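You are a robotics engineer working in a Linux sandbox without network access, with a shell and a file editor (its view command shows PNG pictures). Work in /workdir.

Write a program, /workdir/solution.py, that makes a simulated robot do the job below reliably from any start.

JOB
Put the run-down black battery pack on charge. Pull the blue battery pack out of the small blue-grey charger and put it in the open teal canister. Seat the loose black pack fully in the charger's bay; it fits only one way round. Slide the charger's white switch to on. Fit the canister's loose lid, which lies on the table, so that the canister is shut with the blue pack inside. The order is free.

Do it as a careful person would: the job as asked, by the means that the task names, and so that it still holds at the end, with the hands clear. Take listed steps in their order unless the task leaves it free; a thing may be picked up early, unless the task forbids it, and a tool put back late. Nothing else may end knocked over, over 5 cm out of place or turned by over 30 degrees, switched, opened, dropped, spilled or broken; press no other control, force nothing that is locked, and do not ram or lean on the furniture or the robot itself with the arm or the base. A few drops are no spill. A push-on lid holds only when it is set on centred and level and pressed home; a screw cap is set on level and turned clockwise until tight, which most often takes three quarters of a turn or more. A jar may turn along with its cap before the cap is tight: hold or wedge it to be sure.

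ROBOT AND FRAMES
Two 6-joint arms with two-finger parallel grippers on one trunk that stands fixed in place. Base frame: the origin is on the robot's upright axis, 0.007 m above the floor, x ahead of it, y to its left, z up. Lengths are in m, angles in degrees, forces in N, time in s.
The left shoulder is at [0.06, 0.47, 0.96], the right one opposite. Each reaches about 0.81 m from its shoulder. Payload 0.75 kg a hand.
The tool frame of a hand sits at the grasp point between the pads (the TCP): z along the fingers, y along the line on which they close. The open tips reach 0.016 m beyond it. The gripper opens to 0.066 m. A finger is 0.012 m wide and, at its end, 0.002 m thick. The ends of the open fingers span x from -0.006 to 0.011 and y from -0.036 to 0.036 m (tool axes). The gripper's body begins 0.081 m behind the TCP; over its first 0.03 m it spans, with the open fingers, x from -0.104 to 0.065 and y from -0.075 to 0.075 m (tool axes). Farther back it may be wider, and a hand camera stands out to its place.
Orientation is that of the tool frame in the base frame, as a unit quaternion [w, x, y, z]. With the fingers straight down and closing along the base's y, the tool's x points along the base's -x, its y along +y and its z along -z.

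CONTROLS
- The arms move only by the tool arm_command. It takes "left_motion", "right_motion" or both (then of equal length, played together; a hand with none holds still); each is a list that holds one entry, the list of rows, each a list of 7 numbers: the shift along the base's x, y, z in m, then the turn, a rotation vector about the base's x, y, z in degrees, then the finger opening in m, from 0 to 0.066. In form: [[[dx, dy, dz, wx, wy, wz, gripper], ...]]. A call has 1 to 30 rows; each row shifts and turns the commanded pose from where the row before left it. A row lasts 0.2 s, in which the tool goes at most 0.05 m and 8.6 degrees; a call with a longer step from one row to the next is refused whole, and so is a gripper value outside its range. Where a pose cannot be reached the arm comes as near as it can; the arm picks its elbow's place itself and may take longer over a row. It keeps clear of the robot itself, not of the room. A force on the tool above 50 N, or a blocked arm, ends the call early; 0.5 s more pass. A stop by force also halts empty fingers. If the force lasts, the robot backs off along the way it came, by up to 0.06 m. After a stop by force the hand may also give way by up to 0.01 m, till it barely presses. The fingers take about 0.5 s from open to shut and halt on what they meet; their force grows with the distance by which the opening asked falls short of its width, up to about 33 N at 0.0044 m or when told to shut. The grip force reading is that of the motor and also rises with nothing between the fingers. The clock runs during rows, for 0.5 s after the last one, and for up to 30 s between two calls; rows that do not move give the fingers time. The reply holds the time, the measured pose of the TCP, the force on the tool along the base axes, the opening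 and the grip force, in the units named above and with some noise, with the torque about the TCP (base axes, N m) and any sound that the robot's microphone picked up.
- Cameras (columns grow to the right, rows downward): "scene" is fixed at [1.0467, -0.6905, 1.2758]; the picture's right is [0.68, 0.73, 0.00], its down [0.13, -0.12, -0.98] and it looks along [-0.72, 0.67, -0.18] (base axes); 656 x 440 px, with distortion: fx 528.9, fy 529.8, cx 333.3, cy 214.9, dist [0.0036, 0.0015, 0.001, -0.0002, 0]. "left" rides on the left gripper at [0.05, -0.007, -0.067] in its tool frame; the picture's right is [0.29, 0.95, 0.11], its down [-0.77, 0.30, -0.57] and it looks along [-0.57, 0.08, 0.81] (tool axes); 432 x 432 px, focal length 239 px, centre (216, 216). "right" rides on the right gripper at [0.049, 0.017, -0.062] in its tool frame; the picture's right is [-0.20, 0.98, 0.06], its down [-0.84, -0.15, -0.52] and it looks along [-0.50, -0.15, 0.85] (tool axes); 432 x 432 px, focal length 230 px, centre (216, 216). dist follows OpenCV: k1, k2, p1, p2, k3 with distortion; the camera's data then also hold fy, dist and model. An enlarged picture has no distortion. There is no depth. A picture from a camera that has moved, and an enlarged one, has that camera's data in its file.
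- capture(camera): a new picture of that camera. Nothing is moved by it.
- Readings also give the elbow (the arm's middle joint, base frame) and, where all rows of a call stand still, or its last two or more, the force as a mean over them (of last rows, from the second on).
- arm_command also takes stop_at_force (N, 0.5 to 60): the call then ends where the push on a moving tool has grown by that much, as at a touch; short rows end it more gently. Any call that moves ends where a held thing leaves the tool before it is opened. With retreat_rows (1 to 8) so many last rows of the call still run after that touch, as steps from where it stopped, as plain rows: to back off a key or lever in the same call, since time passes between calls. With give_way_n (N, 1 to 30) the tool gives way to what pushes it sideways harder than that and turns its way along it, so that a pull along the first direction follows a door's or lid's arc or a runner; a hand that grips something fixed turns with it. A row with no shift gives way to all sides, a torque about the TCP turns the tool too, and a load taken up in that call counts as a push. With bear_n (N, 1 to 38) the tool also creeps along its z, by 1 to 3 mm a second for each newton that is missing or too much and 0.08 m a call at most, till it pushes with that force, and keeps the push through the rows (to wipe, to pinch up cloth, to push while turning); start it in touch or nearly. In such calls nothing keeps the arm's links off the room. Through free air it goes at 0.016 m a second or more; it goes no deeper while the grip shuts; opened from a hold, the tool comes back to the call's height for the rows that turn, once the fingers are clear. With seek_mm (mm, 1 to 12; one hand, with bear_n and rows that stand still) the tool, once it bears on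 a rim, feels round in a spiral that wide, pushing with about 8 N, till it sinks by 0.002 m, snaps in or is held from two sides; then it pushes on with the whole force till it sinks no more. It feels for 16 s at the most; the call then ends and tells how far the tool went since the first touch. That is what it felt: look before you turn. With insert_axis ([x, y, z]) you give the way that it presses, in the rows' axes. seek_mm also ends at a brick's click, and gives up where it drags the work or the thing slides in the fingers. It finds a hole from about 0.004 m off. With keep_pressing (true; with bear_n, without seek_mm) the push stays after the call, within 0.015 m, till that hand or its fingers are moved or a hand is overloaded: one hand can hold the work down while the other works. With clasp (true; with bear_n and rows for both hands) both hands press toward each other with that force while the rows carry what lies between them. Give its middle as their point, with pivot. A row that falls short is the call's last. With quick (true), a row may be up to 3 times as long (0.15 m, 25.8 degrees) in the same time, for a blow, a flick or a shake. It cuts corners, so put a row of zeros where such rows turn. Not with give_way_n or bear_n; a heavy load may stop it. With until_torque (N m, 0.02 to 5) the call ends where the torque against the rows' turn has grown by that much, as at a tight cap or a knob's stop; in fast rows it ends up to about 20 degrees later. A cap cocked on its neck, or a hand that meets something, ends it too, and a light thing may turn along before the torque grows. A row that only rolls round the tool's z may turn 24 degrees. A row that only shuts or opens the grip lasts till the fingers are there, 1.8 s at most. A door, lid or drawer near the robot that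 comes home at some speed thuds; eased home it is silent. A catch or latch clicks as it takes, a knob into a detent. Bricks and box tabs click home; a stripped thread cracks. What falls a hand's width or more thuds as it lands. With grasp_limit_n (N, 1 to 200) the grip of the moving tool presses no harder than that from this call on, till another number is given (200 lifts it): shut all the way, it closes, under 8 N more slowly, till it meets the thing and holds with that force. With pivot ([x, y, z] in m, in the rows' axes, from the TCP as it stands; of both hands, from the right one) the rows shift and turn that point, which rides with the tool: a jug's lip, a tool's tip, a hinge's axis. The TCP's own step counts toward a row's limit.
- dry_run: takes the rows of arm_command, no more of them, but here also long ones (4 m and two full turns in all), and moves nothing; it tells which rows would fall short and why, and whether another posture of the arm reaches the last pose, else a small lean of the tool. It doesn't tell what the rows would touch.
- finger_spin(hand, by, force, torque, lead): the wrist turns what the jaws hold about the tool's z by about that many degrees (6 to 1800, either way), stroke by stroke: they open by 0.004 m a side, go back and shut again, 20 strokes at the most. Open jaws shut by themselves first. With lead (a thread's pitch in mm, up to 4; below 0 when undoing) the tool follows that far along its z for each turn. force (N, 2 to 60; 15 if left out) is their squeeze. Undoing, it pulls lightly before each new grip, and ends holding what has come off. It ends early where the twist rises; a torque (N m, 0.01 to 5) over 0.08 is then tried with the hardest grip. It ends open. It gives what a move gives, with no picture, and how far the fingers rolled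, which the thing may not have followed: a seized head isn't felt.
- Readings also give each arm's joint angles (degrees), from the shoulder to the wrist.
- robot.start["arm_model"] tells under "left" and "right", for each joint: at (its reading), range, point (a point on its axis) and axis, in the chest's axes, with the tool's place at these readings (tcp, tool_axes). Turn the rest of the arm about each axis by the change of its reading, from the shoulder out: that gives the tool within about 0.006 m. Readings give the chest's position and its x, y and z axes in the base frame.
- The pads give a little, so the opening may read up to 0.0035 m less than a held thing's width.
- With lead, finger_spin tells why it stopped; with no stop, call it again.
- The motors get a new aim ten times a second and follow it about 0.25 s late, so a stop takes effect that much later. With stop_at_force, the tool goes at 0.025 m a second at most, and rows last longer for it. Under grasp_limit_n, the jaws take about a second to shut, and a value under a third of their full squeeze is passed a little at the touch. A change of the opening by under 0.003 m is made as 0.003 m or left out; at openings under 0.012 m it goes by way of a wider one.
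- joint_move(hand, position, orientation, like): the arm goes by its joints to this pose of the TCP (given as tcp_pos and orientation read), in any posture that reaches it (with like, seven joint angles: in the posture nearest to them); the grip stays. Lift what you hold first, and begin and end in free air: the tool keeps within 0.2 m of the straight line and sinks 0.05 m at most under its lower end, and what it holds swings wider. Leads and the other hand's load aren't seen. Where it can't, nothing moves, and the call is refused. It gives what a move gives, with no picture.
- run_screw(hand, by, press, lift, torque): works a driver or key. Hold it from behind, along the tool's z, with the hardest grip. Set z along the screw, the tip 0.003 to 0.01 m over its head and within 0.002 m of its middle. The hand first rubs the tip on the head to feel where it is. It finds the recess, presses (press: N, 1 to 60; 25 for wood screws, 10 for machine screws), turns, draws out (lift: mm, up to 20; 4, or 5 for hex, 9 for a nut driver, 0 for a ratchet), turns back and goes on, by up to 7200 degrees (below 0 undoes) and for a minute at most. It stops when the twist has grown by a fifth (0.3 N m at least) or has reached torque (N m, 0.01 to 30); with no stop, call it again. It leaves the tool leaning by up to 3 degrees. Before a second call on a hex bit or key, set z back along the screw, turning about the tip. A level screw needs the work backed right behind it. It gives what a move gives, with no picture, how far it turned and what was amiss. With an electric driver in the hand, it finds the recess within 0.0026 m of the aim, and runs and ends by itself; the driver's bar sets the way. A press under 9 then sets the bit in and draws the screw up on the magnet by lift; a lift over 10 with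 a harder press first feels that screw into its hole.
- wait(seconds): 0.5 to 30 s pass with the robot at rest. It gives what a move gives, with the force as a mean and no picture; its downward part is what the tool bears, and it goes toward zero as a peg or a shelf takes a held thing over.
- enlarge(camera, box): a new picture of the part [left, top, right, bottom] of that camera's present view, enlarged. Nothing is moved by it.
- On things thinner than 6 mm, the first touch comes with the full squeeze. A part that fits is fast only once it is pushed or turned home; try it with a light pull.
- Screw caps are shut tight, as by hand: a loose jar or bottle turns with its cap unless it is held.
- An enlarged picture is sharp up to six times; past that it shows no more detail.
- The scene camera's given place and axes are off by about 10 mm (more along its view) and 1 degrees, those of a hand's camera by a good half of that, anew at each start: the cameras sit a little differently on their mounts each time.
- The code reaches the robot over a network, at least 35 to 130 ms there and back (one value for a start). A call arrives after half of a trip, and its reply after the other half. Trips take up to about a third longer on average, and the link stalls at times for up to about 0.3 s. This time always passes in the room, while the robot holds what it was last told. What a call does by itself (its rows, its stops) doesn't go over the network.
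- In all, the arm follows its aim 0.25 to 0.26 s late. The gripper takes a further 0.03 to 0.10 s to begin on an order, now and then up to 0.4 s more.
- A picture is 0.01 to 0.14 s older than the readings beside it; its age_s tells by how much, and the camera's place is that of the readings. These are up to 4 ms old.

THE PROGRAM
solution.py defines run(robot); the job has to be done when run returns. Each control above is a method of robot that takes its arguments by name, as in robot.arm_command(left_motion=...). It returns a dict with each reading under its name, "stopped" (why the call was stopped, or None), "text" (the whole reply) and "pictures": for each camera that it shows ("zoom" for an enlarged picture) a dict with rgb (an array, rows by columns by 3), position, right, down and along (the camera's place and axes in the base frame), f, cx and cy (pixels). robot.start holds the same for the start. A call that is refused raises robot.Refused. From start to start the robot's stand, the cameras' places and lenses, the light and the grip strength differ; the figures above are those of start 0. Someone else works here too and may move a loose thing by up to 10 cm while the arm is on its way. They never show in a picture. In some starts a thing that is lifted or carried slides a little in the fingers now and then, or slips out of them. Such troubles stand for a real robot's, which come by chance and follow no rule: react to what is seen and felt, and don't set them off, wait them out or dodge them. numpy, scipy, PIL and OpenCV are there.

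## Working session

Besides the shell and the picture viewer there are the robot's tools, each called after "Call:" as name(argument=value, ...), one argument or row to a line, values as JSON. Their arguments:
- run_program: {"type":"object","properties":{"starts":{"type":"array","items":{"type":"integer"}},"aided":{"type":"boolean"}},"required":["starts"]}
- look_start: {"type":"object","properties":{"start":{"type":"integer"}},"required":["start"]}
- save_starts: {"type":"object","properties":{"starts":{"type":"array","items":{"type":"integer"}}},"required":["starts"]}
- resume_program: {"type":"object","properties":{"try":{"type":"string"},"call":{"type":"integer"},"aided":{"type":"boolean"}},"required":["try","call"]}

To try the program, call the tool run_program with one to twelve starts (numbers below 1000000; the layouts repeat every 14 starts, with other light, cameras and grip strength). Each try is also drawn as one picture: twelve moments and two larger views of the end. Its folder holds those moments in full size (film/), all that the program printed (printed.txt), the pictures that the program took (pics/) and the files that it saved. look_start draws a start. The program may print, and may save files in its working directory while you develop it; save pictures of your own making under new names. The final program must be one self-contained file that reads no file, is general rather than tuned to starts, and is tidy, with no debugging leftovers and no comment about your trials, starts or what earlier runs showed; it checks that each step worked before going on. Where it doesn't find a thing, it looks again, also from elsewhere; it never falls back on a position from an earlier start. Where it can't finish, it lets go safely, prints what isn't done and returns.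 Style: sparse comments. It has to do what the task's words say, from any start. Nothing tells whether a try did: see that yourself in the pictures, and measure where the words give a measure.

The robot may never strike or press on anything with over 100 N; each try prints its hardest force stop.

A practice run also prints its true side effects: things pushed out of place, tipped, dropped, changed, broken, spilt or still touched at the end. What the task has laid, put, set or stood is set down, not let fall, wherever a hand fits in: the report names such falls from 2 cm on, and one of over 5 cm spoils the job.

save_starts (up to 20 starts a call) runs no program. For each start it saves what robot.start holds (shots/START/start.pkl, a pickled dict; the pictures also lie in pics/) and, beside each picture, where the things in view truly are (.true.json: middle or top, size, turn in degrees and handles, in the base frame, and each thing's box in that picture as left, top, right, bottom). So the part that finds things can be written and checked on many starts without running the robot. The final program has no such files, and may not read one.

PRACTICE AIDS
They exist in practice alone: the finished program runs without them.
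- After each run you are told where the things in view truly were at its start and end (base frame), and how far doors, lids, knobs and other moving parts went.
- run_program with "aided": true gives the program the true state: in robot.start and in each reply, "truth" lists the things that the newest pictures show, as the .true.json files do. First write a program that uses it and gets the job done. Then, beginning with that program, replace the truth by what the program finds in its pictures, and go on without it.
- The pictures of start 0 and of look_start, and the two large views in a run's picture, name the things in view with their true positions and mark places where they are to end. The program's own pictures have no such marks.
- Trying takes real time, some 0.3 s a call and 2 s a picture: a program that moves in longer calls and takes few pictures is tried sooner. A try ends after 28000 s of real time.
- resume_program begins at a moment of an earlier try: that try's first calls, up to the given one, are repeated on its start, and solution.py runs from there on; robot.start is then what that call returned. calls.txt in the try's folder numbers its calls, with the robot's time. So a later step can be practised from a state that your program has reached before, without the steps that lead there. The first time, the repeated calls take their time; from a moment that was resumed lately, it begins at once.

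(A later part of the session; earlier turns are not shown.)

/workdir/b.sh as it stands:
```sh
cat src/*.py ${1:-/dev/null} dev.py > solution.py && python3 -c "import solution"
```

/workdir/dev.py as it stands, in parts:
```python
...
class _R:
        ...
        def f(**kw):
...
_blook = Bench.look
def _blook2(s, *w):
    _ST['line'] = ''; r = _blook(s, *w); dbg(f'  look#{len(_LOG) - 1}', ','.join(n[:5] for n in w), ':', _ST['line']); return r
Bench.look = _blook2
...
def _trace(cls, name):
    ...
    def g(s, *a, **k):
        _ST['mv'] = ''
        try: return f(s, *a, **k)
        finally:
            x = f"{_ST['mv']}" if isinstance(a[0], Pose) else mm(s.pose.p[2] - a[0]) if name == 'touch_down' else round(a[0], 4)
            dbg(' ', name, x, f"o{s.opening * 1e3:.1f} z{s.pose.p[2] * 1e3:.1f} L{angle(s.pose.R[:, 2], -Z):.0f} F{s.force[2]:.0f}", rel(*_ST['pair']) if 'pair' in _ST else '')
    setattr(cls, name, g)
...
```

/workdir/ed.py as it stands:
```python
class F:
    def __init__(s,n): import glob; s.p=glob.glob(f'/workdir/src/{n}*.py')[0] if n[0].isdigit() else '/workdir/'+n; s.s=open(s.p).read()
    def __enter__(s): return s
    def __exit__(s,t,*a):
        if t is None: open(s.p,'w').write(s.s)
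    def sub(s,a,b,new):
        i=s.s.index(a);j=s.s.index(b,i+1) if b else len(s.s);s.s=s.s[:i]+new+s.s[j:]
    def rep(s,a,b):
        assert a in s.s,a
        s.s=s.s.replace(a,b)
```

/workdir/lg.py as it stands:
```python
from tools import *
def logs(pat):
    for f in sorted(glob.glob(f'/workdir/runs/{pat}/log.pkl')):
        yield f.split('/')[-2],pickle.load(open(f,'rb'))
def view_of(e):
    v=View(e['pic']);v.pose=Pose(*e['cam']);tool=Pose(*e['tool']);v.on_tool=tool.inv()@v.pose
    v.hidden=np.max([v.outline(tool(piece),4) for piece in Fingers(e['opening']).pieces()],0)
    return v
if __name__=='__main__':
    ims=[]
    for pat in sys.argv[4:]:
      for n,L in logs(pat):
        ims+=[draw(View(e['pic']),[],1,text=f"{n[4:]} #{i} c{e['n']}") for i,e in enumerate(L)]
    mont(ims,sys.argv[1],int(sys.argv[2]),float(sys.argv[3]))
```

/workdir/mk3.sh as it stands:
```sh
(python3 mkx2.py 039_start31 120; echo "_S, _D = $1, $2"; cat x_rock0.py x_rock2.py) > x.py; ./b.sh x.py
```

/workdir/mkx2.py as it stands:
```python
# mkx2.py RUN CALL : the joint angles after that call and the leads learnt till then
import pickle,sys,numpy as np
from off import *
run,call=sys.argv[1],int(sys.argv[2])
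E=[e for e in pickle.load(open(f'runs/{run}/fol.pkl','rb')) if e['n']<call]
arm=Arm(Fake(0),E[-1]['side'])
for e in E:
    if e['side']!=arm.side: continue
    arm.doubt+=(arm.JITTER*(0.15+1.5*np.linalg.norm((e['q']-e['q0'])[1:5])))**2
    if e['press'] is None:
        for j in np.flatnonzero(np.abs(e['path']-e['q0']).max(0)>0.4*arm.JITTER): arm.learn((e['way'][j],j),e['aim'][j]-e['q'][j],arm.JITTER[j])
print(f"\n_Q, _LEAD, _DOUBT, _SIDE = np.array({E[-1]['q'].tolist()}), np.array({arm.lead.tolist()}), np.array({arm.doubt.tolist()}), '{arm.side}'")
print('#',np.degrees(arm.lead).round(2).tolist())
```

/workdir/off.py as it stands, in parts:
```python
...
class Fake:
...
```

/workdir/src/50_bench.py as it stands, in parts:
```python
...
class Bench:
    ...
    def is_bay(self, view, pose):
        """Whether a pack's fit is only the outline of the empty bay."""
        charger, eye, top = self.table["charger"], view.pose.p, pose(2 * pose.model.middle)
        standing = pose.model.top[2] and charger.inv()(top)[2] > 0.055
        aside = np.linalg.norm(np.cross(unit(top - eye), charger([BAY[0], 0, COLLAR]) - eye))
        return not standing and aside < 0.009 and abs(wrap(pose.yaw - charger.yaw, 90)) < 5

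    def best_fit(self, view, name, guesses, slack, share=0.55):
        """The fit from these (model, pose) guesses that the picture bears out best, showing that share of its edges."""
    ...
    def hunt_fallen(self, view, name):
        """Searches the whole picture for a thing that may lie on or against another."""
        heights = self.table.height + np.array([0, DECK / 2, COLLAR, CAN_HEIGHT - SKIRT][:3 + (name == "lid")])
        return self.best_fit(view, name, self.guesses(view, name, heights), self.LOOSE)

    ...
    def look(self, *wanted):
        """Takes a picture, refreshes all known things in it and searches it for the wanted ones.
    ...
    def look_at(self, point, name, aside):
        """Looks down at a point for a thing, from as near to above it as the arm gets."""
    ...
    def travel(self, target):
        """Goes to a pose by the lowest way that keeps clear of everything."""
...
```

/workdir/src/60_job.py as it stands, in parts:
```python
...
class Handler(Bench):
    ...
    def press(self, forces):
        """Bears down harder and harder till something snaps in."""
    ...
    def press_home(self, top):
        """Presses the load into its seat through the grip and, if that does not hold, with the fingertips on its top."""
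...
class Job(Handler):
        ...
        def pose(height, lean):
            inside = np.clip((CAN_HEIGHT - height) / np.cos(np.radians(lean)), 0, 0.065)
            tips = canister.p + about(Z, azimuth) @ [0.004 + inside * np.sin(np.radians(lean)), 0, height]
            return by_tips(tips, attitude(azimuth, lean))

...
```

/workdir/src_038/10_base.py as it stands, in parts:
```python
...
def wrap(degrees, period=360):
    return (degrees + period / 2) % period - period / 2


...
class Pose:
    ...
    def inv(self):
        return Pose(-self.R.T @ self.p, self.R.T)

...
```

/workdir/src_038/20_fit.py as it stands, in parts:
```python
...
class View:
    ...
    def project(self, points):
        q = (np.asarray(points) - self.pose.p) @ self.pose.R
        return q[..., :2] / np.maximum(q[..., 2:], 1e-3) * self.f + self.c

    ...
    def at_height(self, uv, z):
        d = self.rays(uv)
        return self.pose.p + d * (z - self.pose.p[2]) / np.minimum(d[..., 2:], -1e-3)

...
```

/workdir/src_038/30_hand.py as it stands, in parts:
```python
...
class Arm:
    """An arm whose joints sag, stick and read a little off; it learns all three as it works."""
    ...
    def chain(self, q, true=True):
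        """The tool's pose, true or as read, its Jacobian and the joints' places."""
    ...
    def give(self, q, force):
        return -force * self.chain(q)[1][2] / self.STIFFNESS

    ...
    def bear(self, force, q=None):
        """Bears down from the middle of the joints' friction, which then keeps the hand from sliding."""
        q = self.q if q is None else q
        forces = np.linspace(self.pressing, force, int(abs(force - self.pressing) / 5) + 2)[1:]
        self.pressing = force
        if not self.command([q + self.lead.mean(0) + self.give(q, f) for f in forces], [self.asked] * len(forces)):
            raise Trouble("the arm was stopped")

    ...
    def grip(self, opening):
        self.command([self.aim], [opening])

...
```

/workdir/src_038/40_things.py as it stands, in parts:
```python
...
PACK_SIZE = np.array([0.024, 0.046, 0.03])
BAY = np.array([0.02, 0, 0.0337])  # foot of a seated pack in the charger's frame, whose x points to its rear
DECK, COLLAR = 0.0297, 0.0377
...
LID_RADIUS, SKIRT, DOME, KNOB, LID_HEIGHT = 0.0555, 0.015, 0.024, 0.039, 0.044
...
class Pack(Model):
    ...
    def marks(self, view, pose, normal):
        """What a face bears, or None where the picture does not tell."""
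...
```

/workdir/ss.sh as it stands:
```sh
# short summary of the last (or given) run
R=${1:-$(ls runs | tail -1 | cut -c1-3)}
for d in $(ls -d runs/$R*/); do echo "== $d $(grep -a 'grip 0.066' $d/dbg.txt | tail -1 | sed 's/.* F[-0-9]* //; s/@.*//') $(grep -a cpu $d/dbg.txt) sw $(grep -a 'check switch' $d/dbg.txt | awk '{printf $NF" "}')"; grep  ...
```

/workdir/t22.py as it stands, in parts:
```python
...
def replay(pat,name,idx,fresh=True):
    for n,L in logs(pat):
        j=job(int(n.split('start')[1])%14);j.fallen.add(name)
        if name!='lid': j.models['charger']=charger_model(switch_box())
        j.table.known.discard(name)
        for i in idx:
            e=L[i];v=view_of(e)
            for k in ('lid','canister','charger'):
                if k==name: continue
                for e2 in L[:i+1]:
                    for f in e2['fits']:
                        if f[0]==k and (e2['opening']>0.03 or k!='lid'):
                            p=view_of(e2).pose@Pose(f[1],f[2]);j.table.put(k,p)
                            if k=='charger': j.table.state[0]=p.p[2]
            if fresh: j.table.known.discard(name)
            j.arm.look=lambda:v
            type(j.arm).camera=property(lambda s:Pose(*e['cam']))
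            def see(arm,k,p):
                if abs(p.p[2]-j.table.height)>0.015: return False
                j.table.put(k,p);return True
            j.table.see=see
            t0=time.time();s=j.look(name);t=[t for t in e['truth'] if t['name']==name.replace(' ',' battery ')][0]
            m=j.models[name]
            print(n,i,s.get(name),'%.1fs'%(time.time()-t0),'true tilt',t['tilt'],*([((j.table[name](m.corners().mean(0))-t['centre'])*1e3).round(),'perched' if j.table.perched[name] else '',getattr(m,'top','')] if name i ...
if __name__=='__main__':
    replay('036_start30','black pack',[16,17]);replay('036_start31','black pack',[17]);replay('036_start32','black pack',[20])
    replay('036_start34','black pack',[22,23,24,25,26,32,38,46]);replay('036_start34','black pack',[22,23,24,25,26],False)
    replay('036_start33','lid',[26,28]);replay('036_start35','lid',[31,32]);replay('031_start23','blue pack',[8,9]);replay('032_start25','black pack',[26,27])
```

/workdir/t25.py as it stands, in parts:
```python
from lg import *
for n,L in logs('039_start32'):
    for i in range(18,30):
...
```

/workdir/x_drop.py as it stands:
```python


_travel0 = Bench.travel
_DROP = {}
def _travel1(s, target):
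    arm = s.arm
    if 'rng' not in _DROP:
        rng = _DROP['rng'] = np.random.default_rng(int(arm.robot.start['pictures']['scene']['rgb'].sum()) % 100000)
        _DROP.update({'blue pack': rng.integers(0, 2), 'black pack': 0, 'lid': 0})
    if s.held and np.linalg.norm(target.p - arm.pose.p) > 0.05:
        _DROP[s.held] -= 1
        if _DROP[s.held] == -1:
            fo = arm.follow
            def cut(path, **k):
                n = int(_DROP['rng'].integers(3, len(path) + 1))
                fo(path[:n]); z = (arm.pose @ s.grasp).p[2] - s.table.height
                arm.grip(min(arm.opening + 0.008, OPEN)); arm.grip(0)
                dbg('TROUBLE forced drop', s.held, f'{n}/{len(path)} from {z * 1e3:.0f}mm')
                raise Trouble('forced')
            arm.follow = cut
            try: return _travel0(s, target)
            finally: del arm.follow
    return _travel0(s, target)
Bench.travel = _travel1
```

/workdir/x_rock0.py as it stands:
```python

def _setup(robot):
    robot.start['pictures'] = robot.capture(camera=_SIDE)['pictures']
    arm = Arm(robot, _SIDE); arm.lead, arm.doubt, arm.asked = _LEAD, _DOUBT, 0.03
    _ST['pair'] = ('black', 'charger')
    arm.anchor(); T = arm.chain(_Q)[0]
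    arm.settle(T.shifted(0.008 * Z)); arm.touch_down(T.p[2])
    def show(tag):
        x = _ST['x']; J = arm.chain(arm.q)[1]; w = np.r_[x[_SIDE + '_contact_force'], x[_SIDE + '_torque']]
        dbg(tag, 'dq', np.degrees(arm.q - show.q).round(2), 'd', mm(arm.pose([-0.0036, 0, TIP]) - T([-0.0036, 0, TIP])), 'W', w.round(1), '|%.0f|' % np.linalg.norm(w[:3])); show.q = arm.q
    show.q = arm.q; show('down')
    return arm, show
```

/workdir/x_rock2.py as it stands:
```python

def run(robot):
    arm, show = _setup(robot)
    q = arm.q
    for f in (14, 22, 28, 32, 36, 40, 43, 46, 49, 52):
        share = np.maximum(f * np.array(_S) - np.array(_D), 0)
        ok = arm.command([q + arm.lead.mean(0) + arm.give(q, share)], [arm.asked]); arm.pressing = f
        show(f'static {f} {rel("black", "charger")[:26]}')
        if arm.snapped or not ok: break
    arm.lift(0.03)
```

```bash
cd /workdir && cat $(ls -d runs/* | tail -1)/dbg.txt | tr -s ' ' | cut -c1-170
```

```text
[220|3] settle [ 0 1 -1] o30.0 z986.2 L46 F6 [20 0 31] yaw 1 tilt 0/0 @[ 586 -120 922]
[222|5] touch_down -0.1 o30.0 z979.0 L47 F11 [20 1 31] yaw 1 tilt 1/0 @[ 586 -120 922]
[222|5] down dq [0. 0. 0. 0. 0. 0.] d [1.1 2.2 0. ] W [ 8.7 9.9 10.6 -0. 0.2 -0.2] |17|
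[223|6] static 14 [20 1 31] yaw 1 tilt 1/0 dq [ 0.02 0.08 -0.01 -0.58 -0.06 0.32] d [2.1 1.8 0.4] W [ 0.4 -0.5 8.7 0.2 -0. 0. ] |9|
[224|7] static 22 [20 1 31] yaw 2 tilt 1/0 dq [-0.01 0.1 -0.15 0.11 0.13 -0. ] d [ 2.2 1.7 -0. ] W [ 6.7 6.8 17.2 -0. 0. -0.2] |20|
[226|8] static 28 [20 1 31] yaw 2 tilt 1/0 dq [ 0.06 -0.01 0.01 -0.03 0.03 0.06] d [ 1.8 2.1 -0. ] W [-0.9 -1.3 19.7 0.5 -0.5 0.3] |20|
[227|9] static 32 [20 0 31] yaw 2 tilt 1/0 dq [ 0.01 -0.04 0.08 -0.05 0.02 0.16] d [ 1.6 1.9 -0. ] W [10.3 9.7 26.7 0.1 -0.2 -0. ] |30|
[228|10] static 36 [20 0 31] yaw 2 tilt 1/0 dq [ 0.05 -0.03 0.02 -0.02 0.04 0.04] d [1.2 2.2 0.2] W [14. 13.2 32.7 0.4 0.1 -0.2] |38|
[229|11] static 40 [20 0 31] yaw 2 tilt 1/0 dq [-0.02 -0.07 0.17 -0.12 -0.19 0.27] d [1.3 2.2 0.2] W [15.4 14.5 36.3 0.5 0.2 -0.2] |42|
[230|12] static 43 [20 0 31] yaw 2 tilt 1/0 dq [ 0.03 0.07 -0.14 -0.08 0.2 0.1 ] d [1.3 2. 0.3] W [13.5 12.4 38.1 0.5 -0.3 0. ] |42|
[231|13] !! stopped in row 2 (right hand): the force on the tool passed its limit at 50 N (the readings are from after the stop); the commanded pose is now the measured o
[231|13] static 46 [20 0 31] yaw 2 tilt 1/0 dq [ 0.04 -0. 0.24 -0.15 -0.63 0.17] d [ 1.6 3.7 -0.3] W [-1.5 -1.4 0.6 0.3 -0. 0.1] |2|
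[234|14] bear 0 o30.0 z986.2 L48 F-8 [20 0 31] yaw 2 tilt 0/0 @[ 586 -120 922]
[236|15] lift 0.03 o30.0 z1033.6 L49 F-9 [20 0 31] yaw 2 tilt 0/0 @[ 586 -120 922]
[236|15] cpu 0.1 pics 0
```

```bash
cd /workdir && ./mk3.sh "[1,1,0.65,1,1,1]" "[0,0,0,8,8,8]"
```

```text
(no output)
```

Call:
resume_program(
  try="039_start31",
  call=117,
  aided=true,
)

```text
start 31: the program ran to its end; ended at 234 s after 16 calls; force stops 1, the hardest at 50 N; side effects: bear battery is still touched; picture: runs/043_start31/film.png
truly, at the start (base frame, m): battery charger middle [0.594, -0.115, 0.922], turned -86.0 degrees; blue battery pack middle [0.614, -0.114, 0.952], turned -86.0 degrees; canister middle [0.443, 0.035, 0.971], turned -86.0 degrees; black battery pack middle [0.414, -0.192, 0.918], turned -80.0 degrees; charger bay top [0.614, -0.114, 0.937], turned -86.0 degrees; charger switch middle [0.567, -0.129, 0.94], slid to 0.0 (shut 0.0, open 0.014); wooden word sign middle [0.485, 0.64, 0.947], turned -64.0 degrees; battery charger cord middle [0.596, -0.329, 0.915]; battery charger plug middle [0.667, -0.431, 0.943], turned -86.0 degrees
truly, at the end (base frame, m): battery charger middle [0.586, -0.12, 0.922], turned -86.0 degrees; canister middle [0.442, 0.037, 0.971], turned -86.0 degrees; black battery pack middle [0.606, -0.119, 0.953], turned -85.0 degrees; charger bay top [0.606, -0.119, 0.937], turned -86.0 degrees; charger switch middle [0.559, -0.134, 0.94], slid to 0.0 (shut 0.0, open 0.014); lid middle [0.614, 0.024, 0.925], turned -73.0 degrees; battery charger cord middle [0.592, -0.333, 0.915]; bookend middle [0.88, -0.17, 0.988], turned -159.0 degrees; wooden word sign middle [0.485, 0.64, 0.947], turned -64.0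 degrees; yellow flying pig middle [0.883, 0.198, 0.943], turned -95.0 degrees; yellow pig body middle [0.883, 0.196, 1.106], turned to 0.0 degrees (shut -22.0, open 22.0)
truly, parts that move: charger switch slides from 0 (shut) to 14 (open) mm: 0 at the start, 0 to 0 on the way, 0 at the end; yellow pig body turns from -22 (shut) to 22 (open) degrees: 0 at the start, 0 to 0 on the way, 0 at the end
```

```bash
cd /workdir && cat $(ls -d runs/* | tail -1)/dbg.txt | tr -s ' ' | cut -c1-170
```

```text
[220|3] settle [ 0 1 -2] o30.0 z985.2 L46 F6 [20 0 31] yaw 1 tilt 0/0 @[ 586 -120 922]
[222|5] touch_down 0.4 o30.0 z979.5 L47 F4 [20 1 31] yaw 1 tilt 0/0 @[ 586 -120 922]
[222|5] down dq [0. 0. 0. 0. 0. 0.] d [-0.3 2. 0.5] W [-7.1 -6.9 3.7 0.1 -0.1 0.1] |11|
[223|6] static 14 [20 1 31] yaw 1 tilt 1/0 dq [ 0.01 0.06 -0.07 -0.06 0.09 0.25] d [-0.2 1.9 0.3] W [1.5 0. 8.9 0. 0. 0. ] |9|
[224|7] static 22 [20 1 31] yaw 1 tilt 1/0 dq [ 0.08 -0.01 0.13 -0.32 0.04 0.12] d [-0.5 1.7 -0. ] W [-9.7 -9.3 11.2 0.4 -0.1 0.1] |17|
[226|8] static 28 [20 1 31] yaw 1 tilt 1/0 dq [ 0.01 0.06 -0.17 0.11 0.23 0.09] d [-0.6 1.6 0.1] W [-7.4 -7.3 16.8 0.3 -0.2 0.1] |20|
[226|9] static 32 [20 1 31] yaw 1 tilt 1/0 dq [ 0.03 -0.05 0.09 -0. -0.05 -0.07] d [-0.9 1.8 0.1] W [ 3.4 2.9 24.2 0.2 0. -0.1] |25|
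[228|10] static 36 [20 1 31] yaw 1 tilt 1/0 dq [-0.01 -0.02 0.03 -0. -0.02 0. ] d [-0.9 1.7 0.1] W [-11.4 -12.1 21.8 0.7 -0.3 0.4] |27|
[229|11] static 40 [20 1 31] yaw 1 tilt 1/0 dq [ 0.02 -0. -0.02 -0.06 0.1 0.25] d [-1. 1.5 0.2] W [-9.7 -9.6 25.1 0.6 -0.4 0.3] |29|
[230|12] static 43 [20 1 31] yaw 1 tilt 1/0 dq [-0.01 -0.02 0.02 0.01 -0. -0.01] d [-1. 1.4 0.3] W [-7.5 -7.5 27.6 0.4 -0.4 0.2] |30|
[231|13] static 46 [20 1 31] yaw 1 tilt 1/0 dq [ 0.03 0.01 0.03 -0.09 0.07 0.3 ] d [-1.2 1.3 0.1] W [ 5.6 5.4 36.1 0.2 0. -0.2] |37|
[232|14] static 49 [20 0 31] yaw 1 tilt 1/0 dq [-0.03 -0.06 0.09 0.07 -0.13 -0. ] d [-1.2 1.3 0.2] W [-9.8 -8.8 33. 0.5 -0.5 0.2] |36|
[233|15] static 52 [20 0 31] yaw 1 tilt 1/0 dq [ 0.01 -0.02 0.03 -0.01 -0.01 0.02] d [-1.3 1.3 0.2] W [ 4.9 6.8 40.1 0.2 -0.2 -0.1] |41|
[234|16] !! stopped in row 3 (right hand): the force on the tool passed its limit at 50 N (the readings are from after the stop); the commanded pose is now the measured o
[234|16] bear 0 o30.0 z978.8 L47 F1 [20 0 31] yaw 1 tilt 1/0 @[ 586 -120 922]
[234|16] lift 0.03 o30.0 z978.8 L47 F1 [20 0 31] yaw 1 tilt 1/0 @[ 586 -120 922]
[234|16] ENDED the arm was stopped
[234|16] cpu 0.1 pics 0
```

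```bash
cd /workdir; sed -i "s/    arm.anchor(); T/    arm.anchor(); arm.grip(_O); T/" x_rock0.py; sed -i 's/_S, _D = $1, $2/_S, _D, _O = $1, $2, $3/' mk3.sh; ./mk3.sh "[1,1,0.72,1,1,1]" "[0,0,0,8,8,8]" 0
```

```text
(no output)
```

Call:
resume_program(
  try="039_start31",
  call=117,
  aided=true,
)

```text
start 31: the program ran to its end; ended at 237 s after 16 calls; force stops 0; side effects: none; picture: runs/044_start31/film.png
truly, at the start (base frame, m): battery charger middle [0.594, -0.115, 0.922], turned -86.0 degrees; blue battery pack middle [0.614, -0.114, 0.952], turned -86.0 degrees; canister middle [0.443, 0.035, 0.971], turned -86.0 degrees; black battery pack middle [0.414, -0.192, 0.918], turned -80.0 degrees; charger bay top [0.614, -0.114, 0.937], turned -86.0 degrees; charger switch middle [0.567, -0.129, 0.94], slid to 0.0 (shut 0.0, open 0.014); wooden word sign middle [0.485, 0.64, 0.947], turned -64.0 degrees; battery charger cord middle [0.596, -0.329, 0.915]; battery charger plug middle [0.667, -0.431, 0.943], turned -86.0 degrees
truly, at the end (base frame, m): battery charger middle [0.586, -0.12, 0.922], turned -86.0 degrees; canister middle [0.442, 0.037, 0.971], turned -86.0 degrees; black battery pack middle [0.606, -0.119, 0.952], turned -85.0 degrees; charger bay top [0.606, -0.119, 0.937], turned -86.0 degrees; charger switch middle [0.559, -0.134, 0.94], slid to 0.0 (shut 0.0, open 0.014); lid middle [0.614, 0.024, 0.925], turned -73.0 degrees; battery charger cord middle [0.592, -0.333, 0.915]; bookend middle [0.88, -0.17, 0.988], turned -159.0 degrees; wooden word sign middle [0.485, 0.64, 0.947], turned -64.0 degrees; yellow pig body middle [0.883, 0.196, 1.106], turned to 0.0 degrees (shut -22.0, open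 22.0); yellow flying pig middle [0.883, 0.198, 0.943], turned -95.0 degrees
truly, parts that move: charger switch slides from 0 (shut) to 14 (open) mm: 0 at the start, 0 to 0 on the way, 0 at the end; yellow pig body turns from -22 (shut) to 22 (open) degrees: 0 at the start, 0 to 0 on the way, 0 at the end
```

```bash
cd /workdir && cat $(ls -d runs/* | tail -1)/dbg.txt | tr -s ' ' | cut -c1-170
```

```text
[219|3] grip 0 o0.0 z1003.9 L45 F1 [20 0 31] yaw 1 tilt 0/0 @[ 586 -120 922]
[222|5] settle [-2 1 0][0 1 0] o0.0 z987.2 L46 F-3 [20 0 31] yaw 1 tilt 0/0 @[ 586 -120 922]
[225|7] touch_down -0.3 o0.0 z978.8 L47 F9 [20 0 31] yaw 1 tilt 0/0 @[ 586 -120 922]
[225|7] down dq [0. 0. 0. 0. 0. 0.] d [ 2. 2. -0.2] W [ 7.2 7. 8.8 -0.1 0.2 -0.2] |13|
[226|8] static 14 [20 0 31] yaw 1 tilt 0/0 dq [-0.01 0.04 0.01 -0.18 -0.12 0.12] d [ 2.6 2.1 -0.2] W [ 1.1 -0.1 8.8 0. -0.1 -0. ] |9|
[227|9] static 22 [20 1 31] yaw 1 tilt 0/0 dq [ 0.06 0. 0.02 -0.42 0.27 0.02] d [2.5 1. 0. ] W [-3.7 -2. 13.8 0.1 -0.2 0.1] |14|
[228|10] static 28 [20 0 31] yaw 1 tilt 0/0 dq [ 0.02 -0.09 0.19 -0.18 0.07 -0.02] d [ 2.1 0.3 -0.1] W [-9.1 -8.6 17.3 0.4 -0.3 0.2] |21|
[229|11] static 32 [20 0 31] yaw 1 tilt 0/0 dq [ 0. 0.05 -0.14 0.17 0.12 0.1 ] d [ 2. 0.5 -0.1] W [ 1.8 1.7 23.7 -0.2 -0.1 -0.2] |24|
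[230|12] static 36 [20 0 31] yaw 1 tilt 0/0 dq [-0.01 -0.02 0.02 0.01 -0. -0.01] d [2. 0.4 0. ] W [ 4.8 4.2 26.8 0. -0.2 -0. ] |28|
[231|13] static 40 [20 1 31] yaw 1 tilt 1/0 dq [-0. -0.04 0.08 -0.09 0.06 0.03] d [ 1.9 -0.1 0. ] W [-3.9 -4.6 27.4 0.3 -0.4 0.3] |28|
[232|14] !! heard: snap
[232|14] static 43 [20 0 30] yaw 1 tilt 0/0 dq [-0.05 -0.05 0.15 0.02 -0.15 0.16] d [ 2. -0.4 -0.3] W [-1.5 -1.7 31.3 0.4 -0.3 0.2] |31|
[235|15] bear 0 o0.0 z978.7 L47 F-6 [20 0 30] yaw 1 tilt 0/0 @[ 586 -120 922]
[237|16] lift 0.03 o0.0 z1009.7 L47 F-10 [20 0 30] yaw 1 tilt 0/0 @[ 586 -120 922]
[237|16] cpu 0.1 pics 0
```

```bash
cd /workdir; python3 - <<'E'
from ed import F
with F('30') as f:
    f.rep('''    LEAST_BEND =''','''    UPRIGHT = np.array([1, 1, 0.72, 0.8, 0.8, 0.8])  # the joints' shares in a hard push, of which the shoulder loses most
    LEAST_BEND =''')
    f.rep("def bear(self, force, q=None):","def bear(self, force, q=None, share=1):")
    f.rep("self.give(q, f) for f in forces]","self.give(q, f * share) for f in forces]")
with F('60') as f:
    f.rep('''                    arm.bear(force, q)
            arm.bear(4)''','''                    arm.bear(force, q, arm.UPRIGHT)
            arm.bear(4, share=arm.UPRIGHT)''')
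    f.rep("def press_home(self, top):","def press_home(self, top, opening):")
    f.rep("            arm.grip(0.03)\n","            arm.grip(opening)\n")
    f.rep("self.press((14, 24, 32, 40, 46))","self.press((14, 26, 36, 43, 49, 54))")
    f.rep("self.press_home(PACK_SIZE[2])","self.press_home(PACK_SIZE[2], 0)")
    f.rep("self.press_home(DOME)","self.press_home(DOME, 0.03)")
with F('50') as f:
    f.sub("    def is_bay(","    def best_fit(",'''    def is_bay(self, view, pose):
        """Whether a pack's fit is only the outline of the empty bay."""
        pack, charger = pose.model, self.table["charger"]
        top = pose(2 * pack.middle)
        x, y, _ = np.abs(charger.inv()(view.at_height(view.project(top), charger.p[2] + COLLAR)) - BAY)
        if x > 0.009 or y > 0.016 or abs(wrap(pose.yaw - charger.yaw, 90)) > 5:
            return False
        return not pack.top[2] or top[2] < charger.p[2] + 0.055 or pack.marks(view, pose, Z) in ("label", "contacts")

''')
E
sed -i 's/L{angle(s.pose.R\[:, 2\], -Z):.0f} F{s.force\[2\]:.0f}"/L{angle(s.pose.R[:, 2], -Z):.0f} " + (f"lat{s.force[:2] @ unit(s.pose.p - s.shoulder)[:2]:.0f} " if name == "bear" else "") + f"F{s.force[2]:.0f}"/' dev.py; grep -n '"lat\|lat{' dev.py | cut -c1-80; ./b.sh; python3 - <<'E'
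import sys; sys.argv=['x']
from t22 import *
replay('039_start32','black pack',[18,19,20,21,22,23,24,25]);replay('039_start31','black pack',[19,21,28]);replay('036_start31','black pack',[17]);replay('032_start25','black pack',[26,27])
E
```

```text
77:            dbg(' ', name, x, f"o{s.opening * 1e3:.1f} z{s.pose.p[2] * 1e3:.1
039_start32 18 False 4.8s true tilt 0 [69. 67. 38.] perched [0. 0. 1.]
039_start32 19 None 4.2s true tilt 0
039_start32 20 False 5.0s true tilt 0 [36. 53. 42.] perched [0. 0. 1.]
039_start32 21 None 4.7s true tilt 0
039_start32 22 False 4.8s true tilt 0 [84. 86. 30.] perched [-1.  0.  0.]
039_start32 23 False 1.4s true tilt 0 [11. -6. -2.]  [0. 0. 1.]
039_start32 24 False 4.9s true tilt 0 [34. 53. 42.] perched [0. 0. 1.]
039_start32 25 False 1.6s true tilt 0 [ 7. -9. -2.]  [0. 0. 1.]
039_start31 19 False 4.9s true tilt 0 [ 6. 14.  1.] perched [0. 0. 1.]
039_start31 21 False 5.0s true tilt 0 [ 5.  9. -3.] perched [0. 0. 1.]
039_start31 28 False 4.7s true tilt 0 [ 5. 10.  1.] perched [0. 0. 1.]
036_start31 17 False 4.8s true tilt 0 [ 8.  1. -6.] perched [0. 0. 1.]
032_start25 26 False 5.4s true tilt 81 [-0. -8.  4.] perched [0. 0. 1.]
032_start25 27 False 5.6s true tilt 81 [-49. -21.  10.] perched [0. 0. 1.]
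```

```bash
cd /workdir && python3 - <<'E'
from ed import F
with F('50') as f:
    f.rep("def look(self, *wanted):","def look(self, *wanted, anywhere=False):")
    f.rep('''searches it for the wanted ones.
''','''searches the table, or anywhere, for the wanted ones.
''')
    f.rep("pose = self.hunt_fallen(view, name) or pose","pose = (self.hunt_fallen(view, name) or pose) if anywhere else None")
    f.rep("def look_at(self, point, name, aside):","def look_at(self, point, name, aside, anywhere):")
    f.rep('''        self.travel(spot)
        return self.look(name)''','''        self.travel(spot)
        return self.look(name, anywhere=anywhere)''')
    f.rep("near + 0.1 * Y, near, *sorted","near + 0.1 * Y, near, charger, *sorted")
    f.rep("40 if i % 4 == 3 else 12)","40 if i % 4 == 3 else 12, i >= 3)")
    f.rep("name, 26)","name, 26, i >= 3)")
E
sed -i 's/^def _blook2(s, \*w):/def _blook2(s, *w, **k):/; s/r = _blook(s, \*w);/r = _blook(s, *w, **k);/' dev.py; sed -i 's/s=j.look(name);/s=j.look(name,anywhere=True);/' t22.py; ./b.sh x_drop.py && echo built
```

```text
built
```

Call:
run_program(
  starts=[31,32,34,35],
  aided=true,
)

```text
start 31: the program ran to its end; ended at 507 s after 278 calls; force stops 0; side effects: none; picture: runs/045_start31/film.png
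truly, at the start (base frame, m): battery charger middle [0.594, -0.115, 0.922], turned -86.0 degrees; blue battery pack middle [0.614, -0.114, 0.952], turned -86.0 degrees; canister middle [0.443, 0.035, 0.971], turned -86.0 degrees; black battery pack middle [0.414, -0.192, 0.918], turned -80.0 degrees; charger bay top [0.614, -0.114, 0.937], turned -86.0 degrees; charger switch middle [0.567, -0.129, 0.94], slid to 0.0 (shut 0.0, open 0.014); wooden word sign middle [0.485, 0.64, 0.947], turned -64.0 degrees; battery charger cord middle [0.596, -0.329, 0.915]; battery charger plug middle [0.667, -0.431, 0.943], turned -86.0 degrees
truly, at the end (base frame, m): battery charger middle [0.59, -0.118, 0.922], turned -86.0 degrees; canister middle [0.443, 0.036, 0.971], turned -86.0 degrees; black battery pack middle [0.61, -0.117, 0.952], turned -85.0 degrees; charger bay top [0.61, -0.116, 0.937], turned -86.0 degrees; charger switch middle [0.564, -0.145, 0.94], slid to 0.014 (shut 0.0, open 0.014); wooden word sign middle [0.485, 0.64, 0.947], turned -64.0 degrees; battery charger cord middle [0.593, -0.331, 0.915]; tall metal bird middle [0.784, 0.408, 1.331], turned -107.0 degrees
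truly, parts that move: charger switch slides from 0 (shut) to 14 (open) mm: 0 at the start, 0 to 14 on the way, 14 at the end; yellow pig body turns from -22 (shut) to 22 (open) degrees: 0 at the start, 0 to 0 on the way, 0 at the end

start 32: the program ran to its end; ended at 932 s after 447 calls; force stops 0; side effects: tin/cap on the floor; picture: runs/045_start32/film.png
truly, at the start (base frame, m): battery charger middle [0.611, -0.273, 0.918], turned -95.0 degrees; blue battery pack middle [0.631, -0.274, 0.947], turned -95.0 degrees; canister middle [0.485, -0.101, 0.966], turned -95.0 degrees; black battery pack middle [0.44, -0.34, 0.914], turned -110.0 degrees; charger bay top [0.631, -0.274, 0.933], turned -95.0 degrees; charger switch middle [0.582, -0.282, 0.936], slid to 0.0 (shut 0.0, open 0.014)
truly, at the end (base frame, m): battery charger middle [0.609, -0.273, 0.918], turned -96.0 degrees; canister middle [0.487, -0.1, 0.966], turned -96.0 degrees; black battery pack middle [0.628, -0.274, 0.948], turned 84.0 degrees; charger bay top [0.628, -0.275, 0.933], turned -96.0 degrees; charger switch middle [0.578, -0.296, 0.936], slid to 0.014 (shut 0.0, open 0.014); battery charger cord middle [0.578, -0.485, 0.911]
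truly, parts that move: charger switch slides from 0 (shut) to 14 (open) mm: 0 at the start, 0 to 14 on the way, 14 at the end; yellow pig body turns from -22 (shut) to 22 (open) degrees: 0 at the start, 0 to 0 on the way, 0 at the end
Not done: shut the canister (cannot find the lid).

start 34: the program ran to its end; ended at 370 s after 190 calls; force stops 0; side effects: none; picture: runs/045_start34/film.png
truly, at the start (base frame, m): battery charger middle [0.591, -0.26, 0.916], turned -92.0 degrees; blue battery pack middle [0.611, -0.261, 0.946], turned -92.0 degrees; canister middle [0.458, -0.094, 0.964], turned -92.0 degrees; black battery pack middle [0.39, -0.337, 0.912], turned -87.0 degrees; charger bay top [0.611, -0.261, 0.931], turned -92.0 degrees; charger switch middle [0.562, -0.271, 0.934], slid to 0.0 (shut 0.0, open 0.014); wooden word sign middle [0.641, 0.545, 0.945], turned -54.0 degrees
truly, at the end (base frame, m): battery charger middle [0.587, -0.264, 0.916], turned -93.0 degrees; canister middle [0.457, -0.091, 0.964], turned -93.0 degrees; black battery pack middle [0.607, -0.265, 0.946], turned -93.0 degrees; charger bay top [0.607, -0.265, 0.931], turned -93.0 degrees; charger switch middle [0.557, -0.288, 0.934], slid to 0.014 (shut 0.0, open 0.014); wooden word sign middle [0.641, 0.545, 0.945], turned -54.0 degrees; battery charger cord middle [0.564, -0.476, 0.909]
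truly, parts that move: charger switch slides from 0 (shut) to 14 (open) mm: 0 at the start, 0 to 14 on the way, 14 at the end

start 35: the program ran to its end; ended at 846 s after 418 calls; force stops 0; side effects: none; picture: runs/045_start35/film.png
truly, at the start (base frame, m): battery charger middle [0.563, 0.176, 0.925], turned -92.0 degrees; blue battery pack middle [0.583, 0.175, 0.955], turned -92.0 degrees; canister middle [0.428, 0.341, 0.974], turned -92.0 degrees; black battery pack middle [0.365, 0.126, 0.921], turned -84.0 degrees; charger bay top [0.583, 0.175, 0.94], turned -92.0 degrees; charger switch middle [0.534, 0.165, 0.943], slid to 0.0 (shut 0.0, open 0.014)
truly, at the end (base frame, m): battery charger middle [0.55, 0.183, 0.925], turned -90.0 degrees; canister middle [0.429, 0.341, 0.974], turned -92.0 degrees; black battery pack middle [0.57, 0.183, 0.955], turned -90.0 degrees; charger bay top [0.57, 0.183, 0.94], turned -90.0 degrees; charger switch middle [0.522, 0.157, 0.943], slid to 0.014 (shut 0.0, open 0.014); lid middle [0.314, 0.213, 0.929], turned 60.0 degrees
truly, parts that move: charger switch slides from 0 (shut) to 14 (open) mm: 0 at the start, 0 to 14 on the way, 14 at the end; pig spring turns from -25 (shut) to 25 (open) degrees: -0 at the start, -0 to -0 on the way, -0 at the end; yellow pig body turns from -22 (shut) to 22 (open) degrees: 0 at the start, 0 to 0 on the way, 0 at the end
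Not done: shut the canister (cannot find the lid).
```

```bash
cd /workdir && ./ss.sh 045 150 16
```

```text
== runs/045_start31/ [-1  0 75] yaw 22 tilt 0/0  [507|278] cpu 47.4 pics 60 sw 0.012 
[66|34] !! heard: thud
[67|35] TROUBLE forced drop blue pack 16/25 from 103mm
[191|98] TROUBLE forced drop black pack 26/28 from 71mm
[214|110] look#28 black : charg 0.74/11[ 6 5 -3] lid 0.97/2[ 6 6 -3] black 0.85/-1[8 8 4] PERCH t17
[220|112] look#29 black : charg 0.82/2[ 6 6 -3] lid 0.99/1[ 6 7 -3] black 0.79/-1[2 7 2] PERCH t5
[225|114] look#30 black : charg 0.88/4[ 6 6 -3] lid 0.89/14[ 6 8 -3] black 0.82/-1[3 6 2] PERCH t3
[288|159] TROUBLE the black pack does not snap in
[294|164] look#37 black : charg 0.84/4[ 6 6 -3] black 0.90/-1[3 5 2] PERCH t4
[297|166] look#38 black : charg 0.85/2[ 6 6 -3] black 0.93/-1[5 6 2] PERCH t4
[316|183] TROUBLE the black pack has caught on the bay's rim
[418|243] !! heard: thud
[419|244] TROUBLE forced drop lid 8/43 from 104mm
== runs/045_start32/ [-62   0 256] yaw -35 tilt 1/0  [932|447] cpu 67.7 pics 161 sw 0.014 
[92|46] !! heard: thud
[93|47] TROUBLE forced drop blue pack 13/20 from 163mm
[194|90] TROUBLE forced drop black pack 15/22 from 82mm
[199|94] look#19 black : charg 0.97/6[10 -4 -4] black 0.96/1[10 -4 -4] LIE h24 top[-1 0 0] truetilt 90
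[205|96] look#20 black : black 0.94/1[10 -4 -4] LIE h24 top[-1 0 0] truetilt 90
[216|99] look#21 black : black 0.98/15[10 -3 -3] LIE h24 top[-1 0 0] truetilt 90
[350|167] !! heard: thud
[351|168] !! heard: thud
[351|168] TROUBLE forced drop lid 24/34 from 302mm
[442|209] TROUBLE cannot find the lid
[522|248] TROUBLE cannot find the lid
[602|287] TROUBLE cannot find the lid
[681|326] TROUBLE cannot find the lid
[762|365] TROUBLE cannot find the lid
[842|404] TROUBLE cannot find the lid
[922|443] TROUBLE cannot find the lid
== runs/045_start34/ [ 0  0 76] yaw 39 tilt 0/0  [370|190] cpu 22.4 pics 38 sw 0.014 
[88|45] !! heard: thud
[89|46] TROUBLE forced drop blue pack 10/18 from 163mm
[180|86] TROUBLE forced drop black pack 14/23 from 75mm
[288|155] !! heard: thud
[289|156] TROUBLE forced drop lid 9/28 from 166mm
== runs/045_start35/ [-110 -132  -45] yaw 152 tilt 149/0  [846|418] cpu 70.8 pics 132 sw 0.014 
[98|54] !! stopped in row 9 (left hand): the held thing left the tool
[98|54] TROUBLE the arm was stopped
[103|58] look#13 blue : charg 0.84/0[-5 0 8] black 0.92/10[-3 4 8] blue 0.98/2[-4 3 7] LIE h24 top[-1 0 0] truetilt 90
[112|61] look#14 blue : blue 0.97/3[-4 3 6] LIE h24 top[-1 0 0] truetilt 90 black 0.98/2[-3 4 7]
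[123|64] look#15 blue : lid 0.84/2[-3 5 7] blue 0.99/2[-4 -3 6] LIE h24 top[-1 0 0] truetilt 90
[178|89] !! stopped in row 9 (left hand): the held thing left the tool
[178|89] TROUBLE the arm was stopped
[183|93] look#20 blue : canis 0.94/1[-3 3 6] lid 0.95/1[-3 4 5] black 0.96/7[0 1 5] blue 0.99/0[0 2 5] LIE h24 top[-1 0 0] truetilt 90
[200|98] look#21 blue : blue 0.99/7[0 2 4] LIE h24 top[-1 0 0] truetilt 90 black 0.97/3[0 1 4]
[210|101] look#22 blue : charg 0.93/3[-5 0 4] blue 0.98/1[-5 -2 4] LIE h24 top[1 0 0] truetilt 90
[297|146] TROUBLE forced drop black pack 8/18 from 64mm
[411|211] TROUBLE forced drop lid 25/30 from 192mm
[471|237] look#58 lid : lid 0.76/-1[-3 -2 68] PERCH t4
[503|253] TROUBLE cannot find the lid
[520|262] look#69 lid : lid 0.95/-1[-6 0 66] PERCH t6
[527|266] TROUBLE the fingers missed the lid
```

```bash
cd /workdir; awk -F'[|\\]]' '$2>=132 && $2<=225' runs/045_start31/dbg.txt | grep -av "look#\|grip 0.0\|lift" | tr -s ' ' | cut -c1-120 | sed 's/@.*//'; for s in 32 34 35; do echo == $s; grep -a -B9 -m1 "heard: snap" runs/045_start$s/dbg.txt | grep -a bear | tr -s ' ' | sed 's/@.*//'; done
```

```text
[247|132] pressmove 2 [-0.6 1.8 -0. ] o45.2 L43.3 F[22. 20. 2.] [20 -1 35] yaw 0 tilt 25/0 
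[247|133] in_bay centre [16.3 -1. 33.4] tilt 9 yaw 1.0 [20 -1 35] yaw 0 tilt 25/0 
[250|134] pressmove 6 [ 0.3 -0.4 3.7] o45.2 L36.2 F[-20. -18. 3.] [22 0 34] yaw 0 tilt 18/0 
[250|135] in_bay centre [18.7 0.9 32.6] tilt 1 yaw -0.4 [22 0 34] yaw 0 tilt 18/0 
[252|136] bear 14 o45.2 z964.7 L36 lat-11 F6 [23 1 34] yaw -1 tilt 18/0 
[253|137] bear 22 o45.2 z964.8 L36 lat16 F18 [23 1 34] yaw -1 tilt 18/0 
[254|138] bear 28 o45.2 z964.8 L36 lat7 F22 [22 0 34] yaw -1 tilt 18/0 
[256|139] bear 34 o45.0 z963.9 L36 lat1 F26 [22 0 33] yaw -1 tilt 18/0 
[258|140] bear 4 o45.0 z963.4 L36 lat6 F3 [23 0 33] yaw -1 tilt 18/0 
[260|142] bear 0 o56.0 z962.9 L36 lat19 F5 [23 1 33] yaw -1 tilt 12/0 
[268|146] grip 0 o0.0 z1002.9 L36 F-8 [23 1 33] yaw -1 tilt 12/0 
[269|147] settle [ 0 1 -1] o0.0 z987.0 L36 F6 [23 1 33] yaw -1 tilt 12/0 
[271|149] touch_down 0.9 o0.0 z980.7 L37 F15 [26 0 33] yaw 0 tilt 15/0 
[273|150] bear 14 o0.0 z980.9 L37 lat16 F12 [26 1 33] yaw 0 tilt 15/0 
[274|151] bear 26 o0.0 z981.0 L37 lat12 F21 [26 1 33] yaw 0 tilt 15/0 
[276|152] bear 36 o0.0 z981.0 L37 lat7 F28 [25 0 33] yaw 0 tilt 16/0 
[277|153] bear 43 o0.0 z981.1 L37 lat16 F37 [25 0 33] yaw 0 tilt 16/0 
[278|154] bear 49 o0.0 z981.5 L37 lat-10 F36 [24 0 34] yaw 0 tilt 20/0 
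[280|155] bear 54 o0.0 z981.6 L37 lat-5 F38 [24 0 33] yaw 0 tilt 19/0 
[282|156] bear 4 o0.0 z980.6 L37 lat23 F8 [24 0 33] yaw 0 tilt 20/0 
[284|157] bear 0 o0.0 z980.8 L37 lat18 F3 [25 0 33] yaw 0 tilt 17/0 
[288|159] TROUBLE the black pack does not snap in
[293|162] STEP seat_black
[301|169] settle [ 0 0 -6][ 0 0 -1] o65.8 z963.4 L40 F2 [25 1 33] yaw -1 tilt 14/0 
[303|170] grip 0 o45.0 z963.4 L40 F-0 [25 1 33] yaw -1 tilt 14/0 
[308|176] settle [ 0 0 -2] o45.0 z969.2 L43 F1 [23 0 40] yaw -1 tilt 17/0 
[311|178] touch_down 0.7 o45.0 z965.5 L44 F12 [24 1 36] yaw -1 tilt 17/0 
[312|179] bear 6 o45.0 z965.4 L44 lat-12 F-1 [24 1 36] yaw -1 tilt 17/0 
[313|180] pressmove 5 [-1.6 -0.3 -1.4] o45.0 L42.9 F[21. 19. 2.] [20 -2 34] yaw 0 tilt 17/0 
[313|181] in_bay centre [17.4 -1. 34.7] tilt 9 yaw 0.7 [20 -2 34] yaw 0 tilt 17/0 
[316|182] pressmove 6 [ 0.8 -0.9 2.9] o45.0 L36.2 F[-22. -18. 2.] [22 0 33] yaw 0 tilt 10/0 
[316|183] in_bay centre [19.9 0.8 35.3] tilt 1 yaw -0.4 [22 0 33] yaw 0 tilt 10/0 
[316|183] TROUBLE the black pack has caught on the bay's rim
[318|184] grip 0 o45.0 z964.4 L36 F1 [22 0 33] yaw 0 tilt 10/0 
[319|185] bear 0 o45.0 z964.5 L36 lat9 F1 [23 0 34] yaw 0 tilt 10/0 
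[322|186] STEP seat_black
[325|190] settle [1 0 0] o45.0 z970.9 L43 F2 [23 1 41] yaw 0 tilt 17/0 
[328|192] touch_down 1.0 o45.0 z965.6 L44 F11 [24 3 36] yaw 1 tilt 17/0 
[329|193] bear 6 o45.0 z965.5 L43 lat-14 F-1 [24 3 36] yaw 0 tilt 17/0 
[330|194] pressmove 5 [-1.8 -1.2 -1.4] o45.0 L42.1 F[21. 19. 4.] [19 -2 34] yaw 0 tilt 16/0 
[330|195] in_bay centre [17.1 -1.1 33.8] tilt 8 yaw 0.3 [19 -2 34] yaw 0 tilt 16/0 
[333|196] pressmove 6 [ 0.5 -0.5 2.7] o45.0 L35.7 F[-13. -10. 4.] [22 0 33] yaw 0 tilt 9/0 
[333|197] in_bay centre [19.4 0.5 33.7] tilt 0 yaw 0.4 [22 0 33] yaw 0 tilt 9/0 
[335|198] bear 14 o45.0 z964.5 L35 lat6 F10 [21 0 33] yaw 0 tilt 9/0 
[336|199] bear 22 o45.0 z964.4 L35 lat-10 F11 [21 0 33] yaw 0 tilt 9/0 
[337|200] bear 28 o45.0 z964.6 L35 lat-21 F14 [21 0 33] yaw 0 tilt 9/0 
[339|201] bear 34 o45.0 z964.8 L35 lat-24 F18 [21 0 33] yaw 0 tilt 9/0 
[341|202] bear 4 o45.0 z964.6 L35 lat-1 F2 [20 0 33] yaw -1 tilt 9/0 
[343|204] bear 0 o56.0 z963.5 L35 lat-10 F-6 [20 0 31] yaw 1 tilt 0/0 
[349|207] grip 0 o0.0 z1006.7 L35 F-10 [20 0 31] yaw 1 tilt 0/0 
[350|208] settle [-1 1 1] o0.0 z991.5 L36 F4 [20 0 31] yaw 1 tilt 0/0 
[354|211] touch_down -2.5 o0.0 z980.1 L36 F6 [20 0 31] yaw 1 tilt 0/0 
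[356|212] bear 14 o0.0 z980.5 L36 lat-1 F8 [19 0 31] yaw 1 tilt 0/0 
[357|213] bear 26 o0.0 z980.3 L36 lat5 F19 [19 0 31] yaw 1 tilt 0/0 
[359|214] bear 36 o0.0 z980.1 L36 lat13 F30 [19 0 31] yaw 1 tilt 1/0 
[360|215] bear 43 o0.0 z980.0 L36 lat7 F34 [19 0 31] yaw 1 tilt 1/0 
[361|216] !! heard: snap
[361|216] bear 49 o0.0 z979.9 L36 lat-3 F34 [20 0 30] yaw 1 tilt 0/0 
[364|217] bear 4 o0.0 z979.5 L36 lat27 F9 [20 0 30] yaw 1 tilt 0/0 
[366|218] bear 0 o0.0 z979.8 L36 lat-12 F-5 [20 0 30] yaw 1 tilt 0/0 
[370|220] STEP put_back
[370|221] STEP switch_on
[379|225] settle [ 0 1 -1] o57.5 z941.4 L35 F6 [-28 -13 18] now 0.0 tilt None/0 
== 32
[286|136] bear 14 o45.1 z957.8 L27 lat1 F10 [20 0 31] yaw -180 tilt 1/0 
[288|137] bear 22 o45.1 z957.7 L27 lat13 F20 [20 0 30] yaw -180 tilt 1/0 
[289|138] bear 28 o45.1 z957.6 L27 lat5 F22 [20 0 30] yaw -180 tilt 1/0 
== 34
[226|120] bear 0 o56.1 z956.8 L30 lat6 F1 [20 -1 31] yaw -1 tilt 0/0 
[238|127] bear 14 o0.0 z973.0 L31 lat17 F16 [21 0 31] yaw 0 tilt 0/0 
[239|128] bear 26 o0.0 z972.5 L31 lat0 F18 [20 0 30] yaw -1 tilt 0/0 
== 35
[349|180] bear 14 o44.8 z972.9 L31 lat5 F12 [20 0 31] yaw 0 tilt 1/0 
[350|181] bear 22 o44.8 z972.8 L31 lat16 F22 [20 0 31] yaw 0 tilt 1/0 
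[351|182] bear 28 o44.8 z972.7 L31 lat10 F24 [20 0 31] yaw 0 tilt 1/0 
```

```bash
cd /workdir && ./b.sh && cat > t26.py <<'E'
from off import *
A={s:Arm(Fake(0),s) for s in('left','right')}
for d in sorted(sum((glob.glob(f'runs/{r}*') for r in sys.argv[1:]),[])):
    F=pickle.load(open(d+'/fol.pkl','rb'));L=pickle.load(open(d+'/log.pkl','rb'))
    z0=[t for t in L[-1]['truth'] if t['name']=='canister'][0]['foot_top_z'][0]
    out=[]
    for e in F:
        if e['held'] and len(e['path'])>12:
            z=[A[e['side']].chain(q)[0].p[2]-z0 for q in e['path']]
            if max(z)>0.14: out.append(f"{e['n']}:{z[0]*1e3:.0f}-{max(z)*1e3:.0f}-{z[-1]*1e3:.0f}")
    print(d[5:],*out)
E
python3 t26.py 038 045; grep -a "left the tool" runs/0[234]*/dbg.txt | sed 's/(.*//; s/dbg.txt//; s/runs.//; s/!! stopped in//' | tr -s ' ' | tr '\n' ';'
```

```text
038_start36 52:58-216-209 59:73-208-208 128:66-232-231
038_start41 43:52-212-212 50:76-211-211 113:80-236-230
038_start46 44:51-208-208 53:74-208-208 111:62-377-229
038_start47 67:60-215-208 74:74-209-209 142:76-234-221
038_start48 45:57-213-213 54:77-212-212 113:76-243-231 117:219-241-88 139:79-236-225
038_start49 50:50-221-211 58:76-211-211 122:63-287-223
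038_start50 48:55-216-209 55:72-207-207 122:65-229-217
038_start51 42:48-230-200 50:70-200-200 108:57-232-232
045_start31 66:45-228-198 76:79-192-192 261:71-241-230
045_start32 44:55-202-202 65:57-442-208 75:73-207-207 165:66-366-335
045_start34 64:55-214-214 71:77-212-212 173:83-237-223
045_start35 125:56-226-216 133:82-217-217 208:69-241-234
025_start5/:[40|19] row 10 ;026_start15/:[173|95] !! heard: click | stopped in row 5 ;026_start7/:[196|107] row 5 ;029_start4/:[160|82] !! heard: click | stopped in row 5 ;030_start4/:[154|79] !! heard: click | stopped in row 5 ;031_start23/:[82|40] row 10 ;031_start26/:[133|60] row 9 ;035_start15/:[167|95] !! heard: click | stopped in row 5 ;035_start20/:[213|113] row 5 ;035_start20/:[229|126] row 5 ;036_start35/:[171|105] !! heard: click | stopped in row 5 ;037_start37/:[91|46] row 6 ;037_start37/:[129|63] row 15 ;037_start37/:[365|181] !! heard: click | stopped in row 5 ;037_start38/:[201|112] !! heard: click | stopped in row 5 ;037_start39/:[193|101] !! heard: click | stopped in row 5 ;037_start40/:[211|117] !! heard: click | stopped in row 5 ;037_start41/:[86|41] row 5 ;037_start41/:[130|59] row 4 ;037_start45/:[167|89] !! heard: click | stopped in row 5 ;038_start41/:[175|98] !! heard: click | stopped in row 4 ;038_start46/:[178|94] !! heard: click | stopped in row 4 ;038_start47/:[218|128] !! heard: click | stopped in row 5 ;038_start48/:[220|121] row 8 ;039_start33/:[44|24] row 7 ;039_start33/:[226|99] row 5 ;045_start34/:[256|139] !! heard: click | stopped in row 4 ;045_start35/:[98|54] row 9 ;045_start35/:[178|89] row 9 ;045_start35/:[371|194] !! heard: click | stopped in row 5 ;
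```

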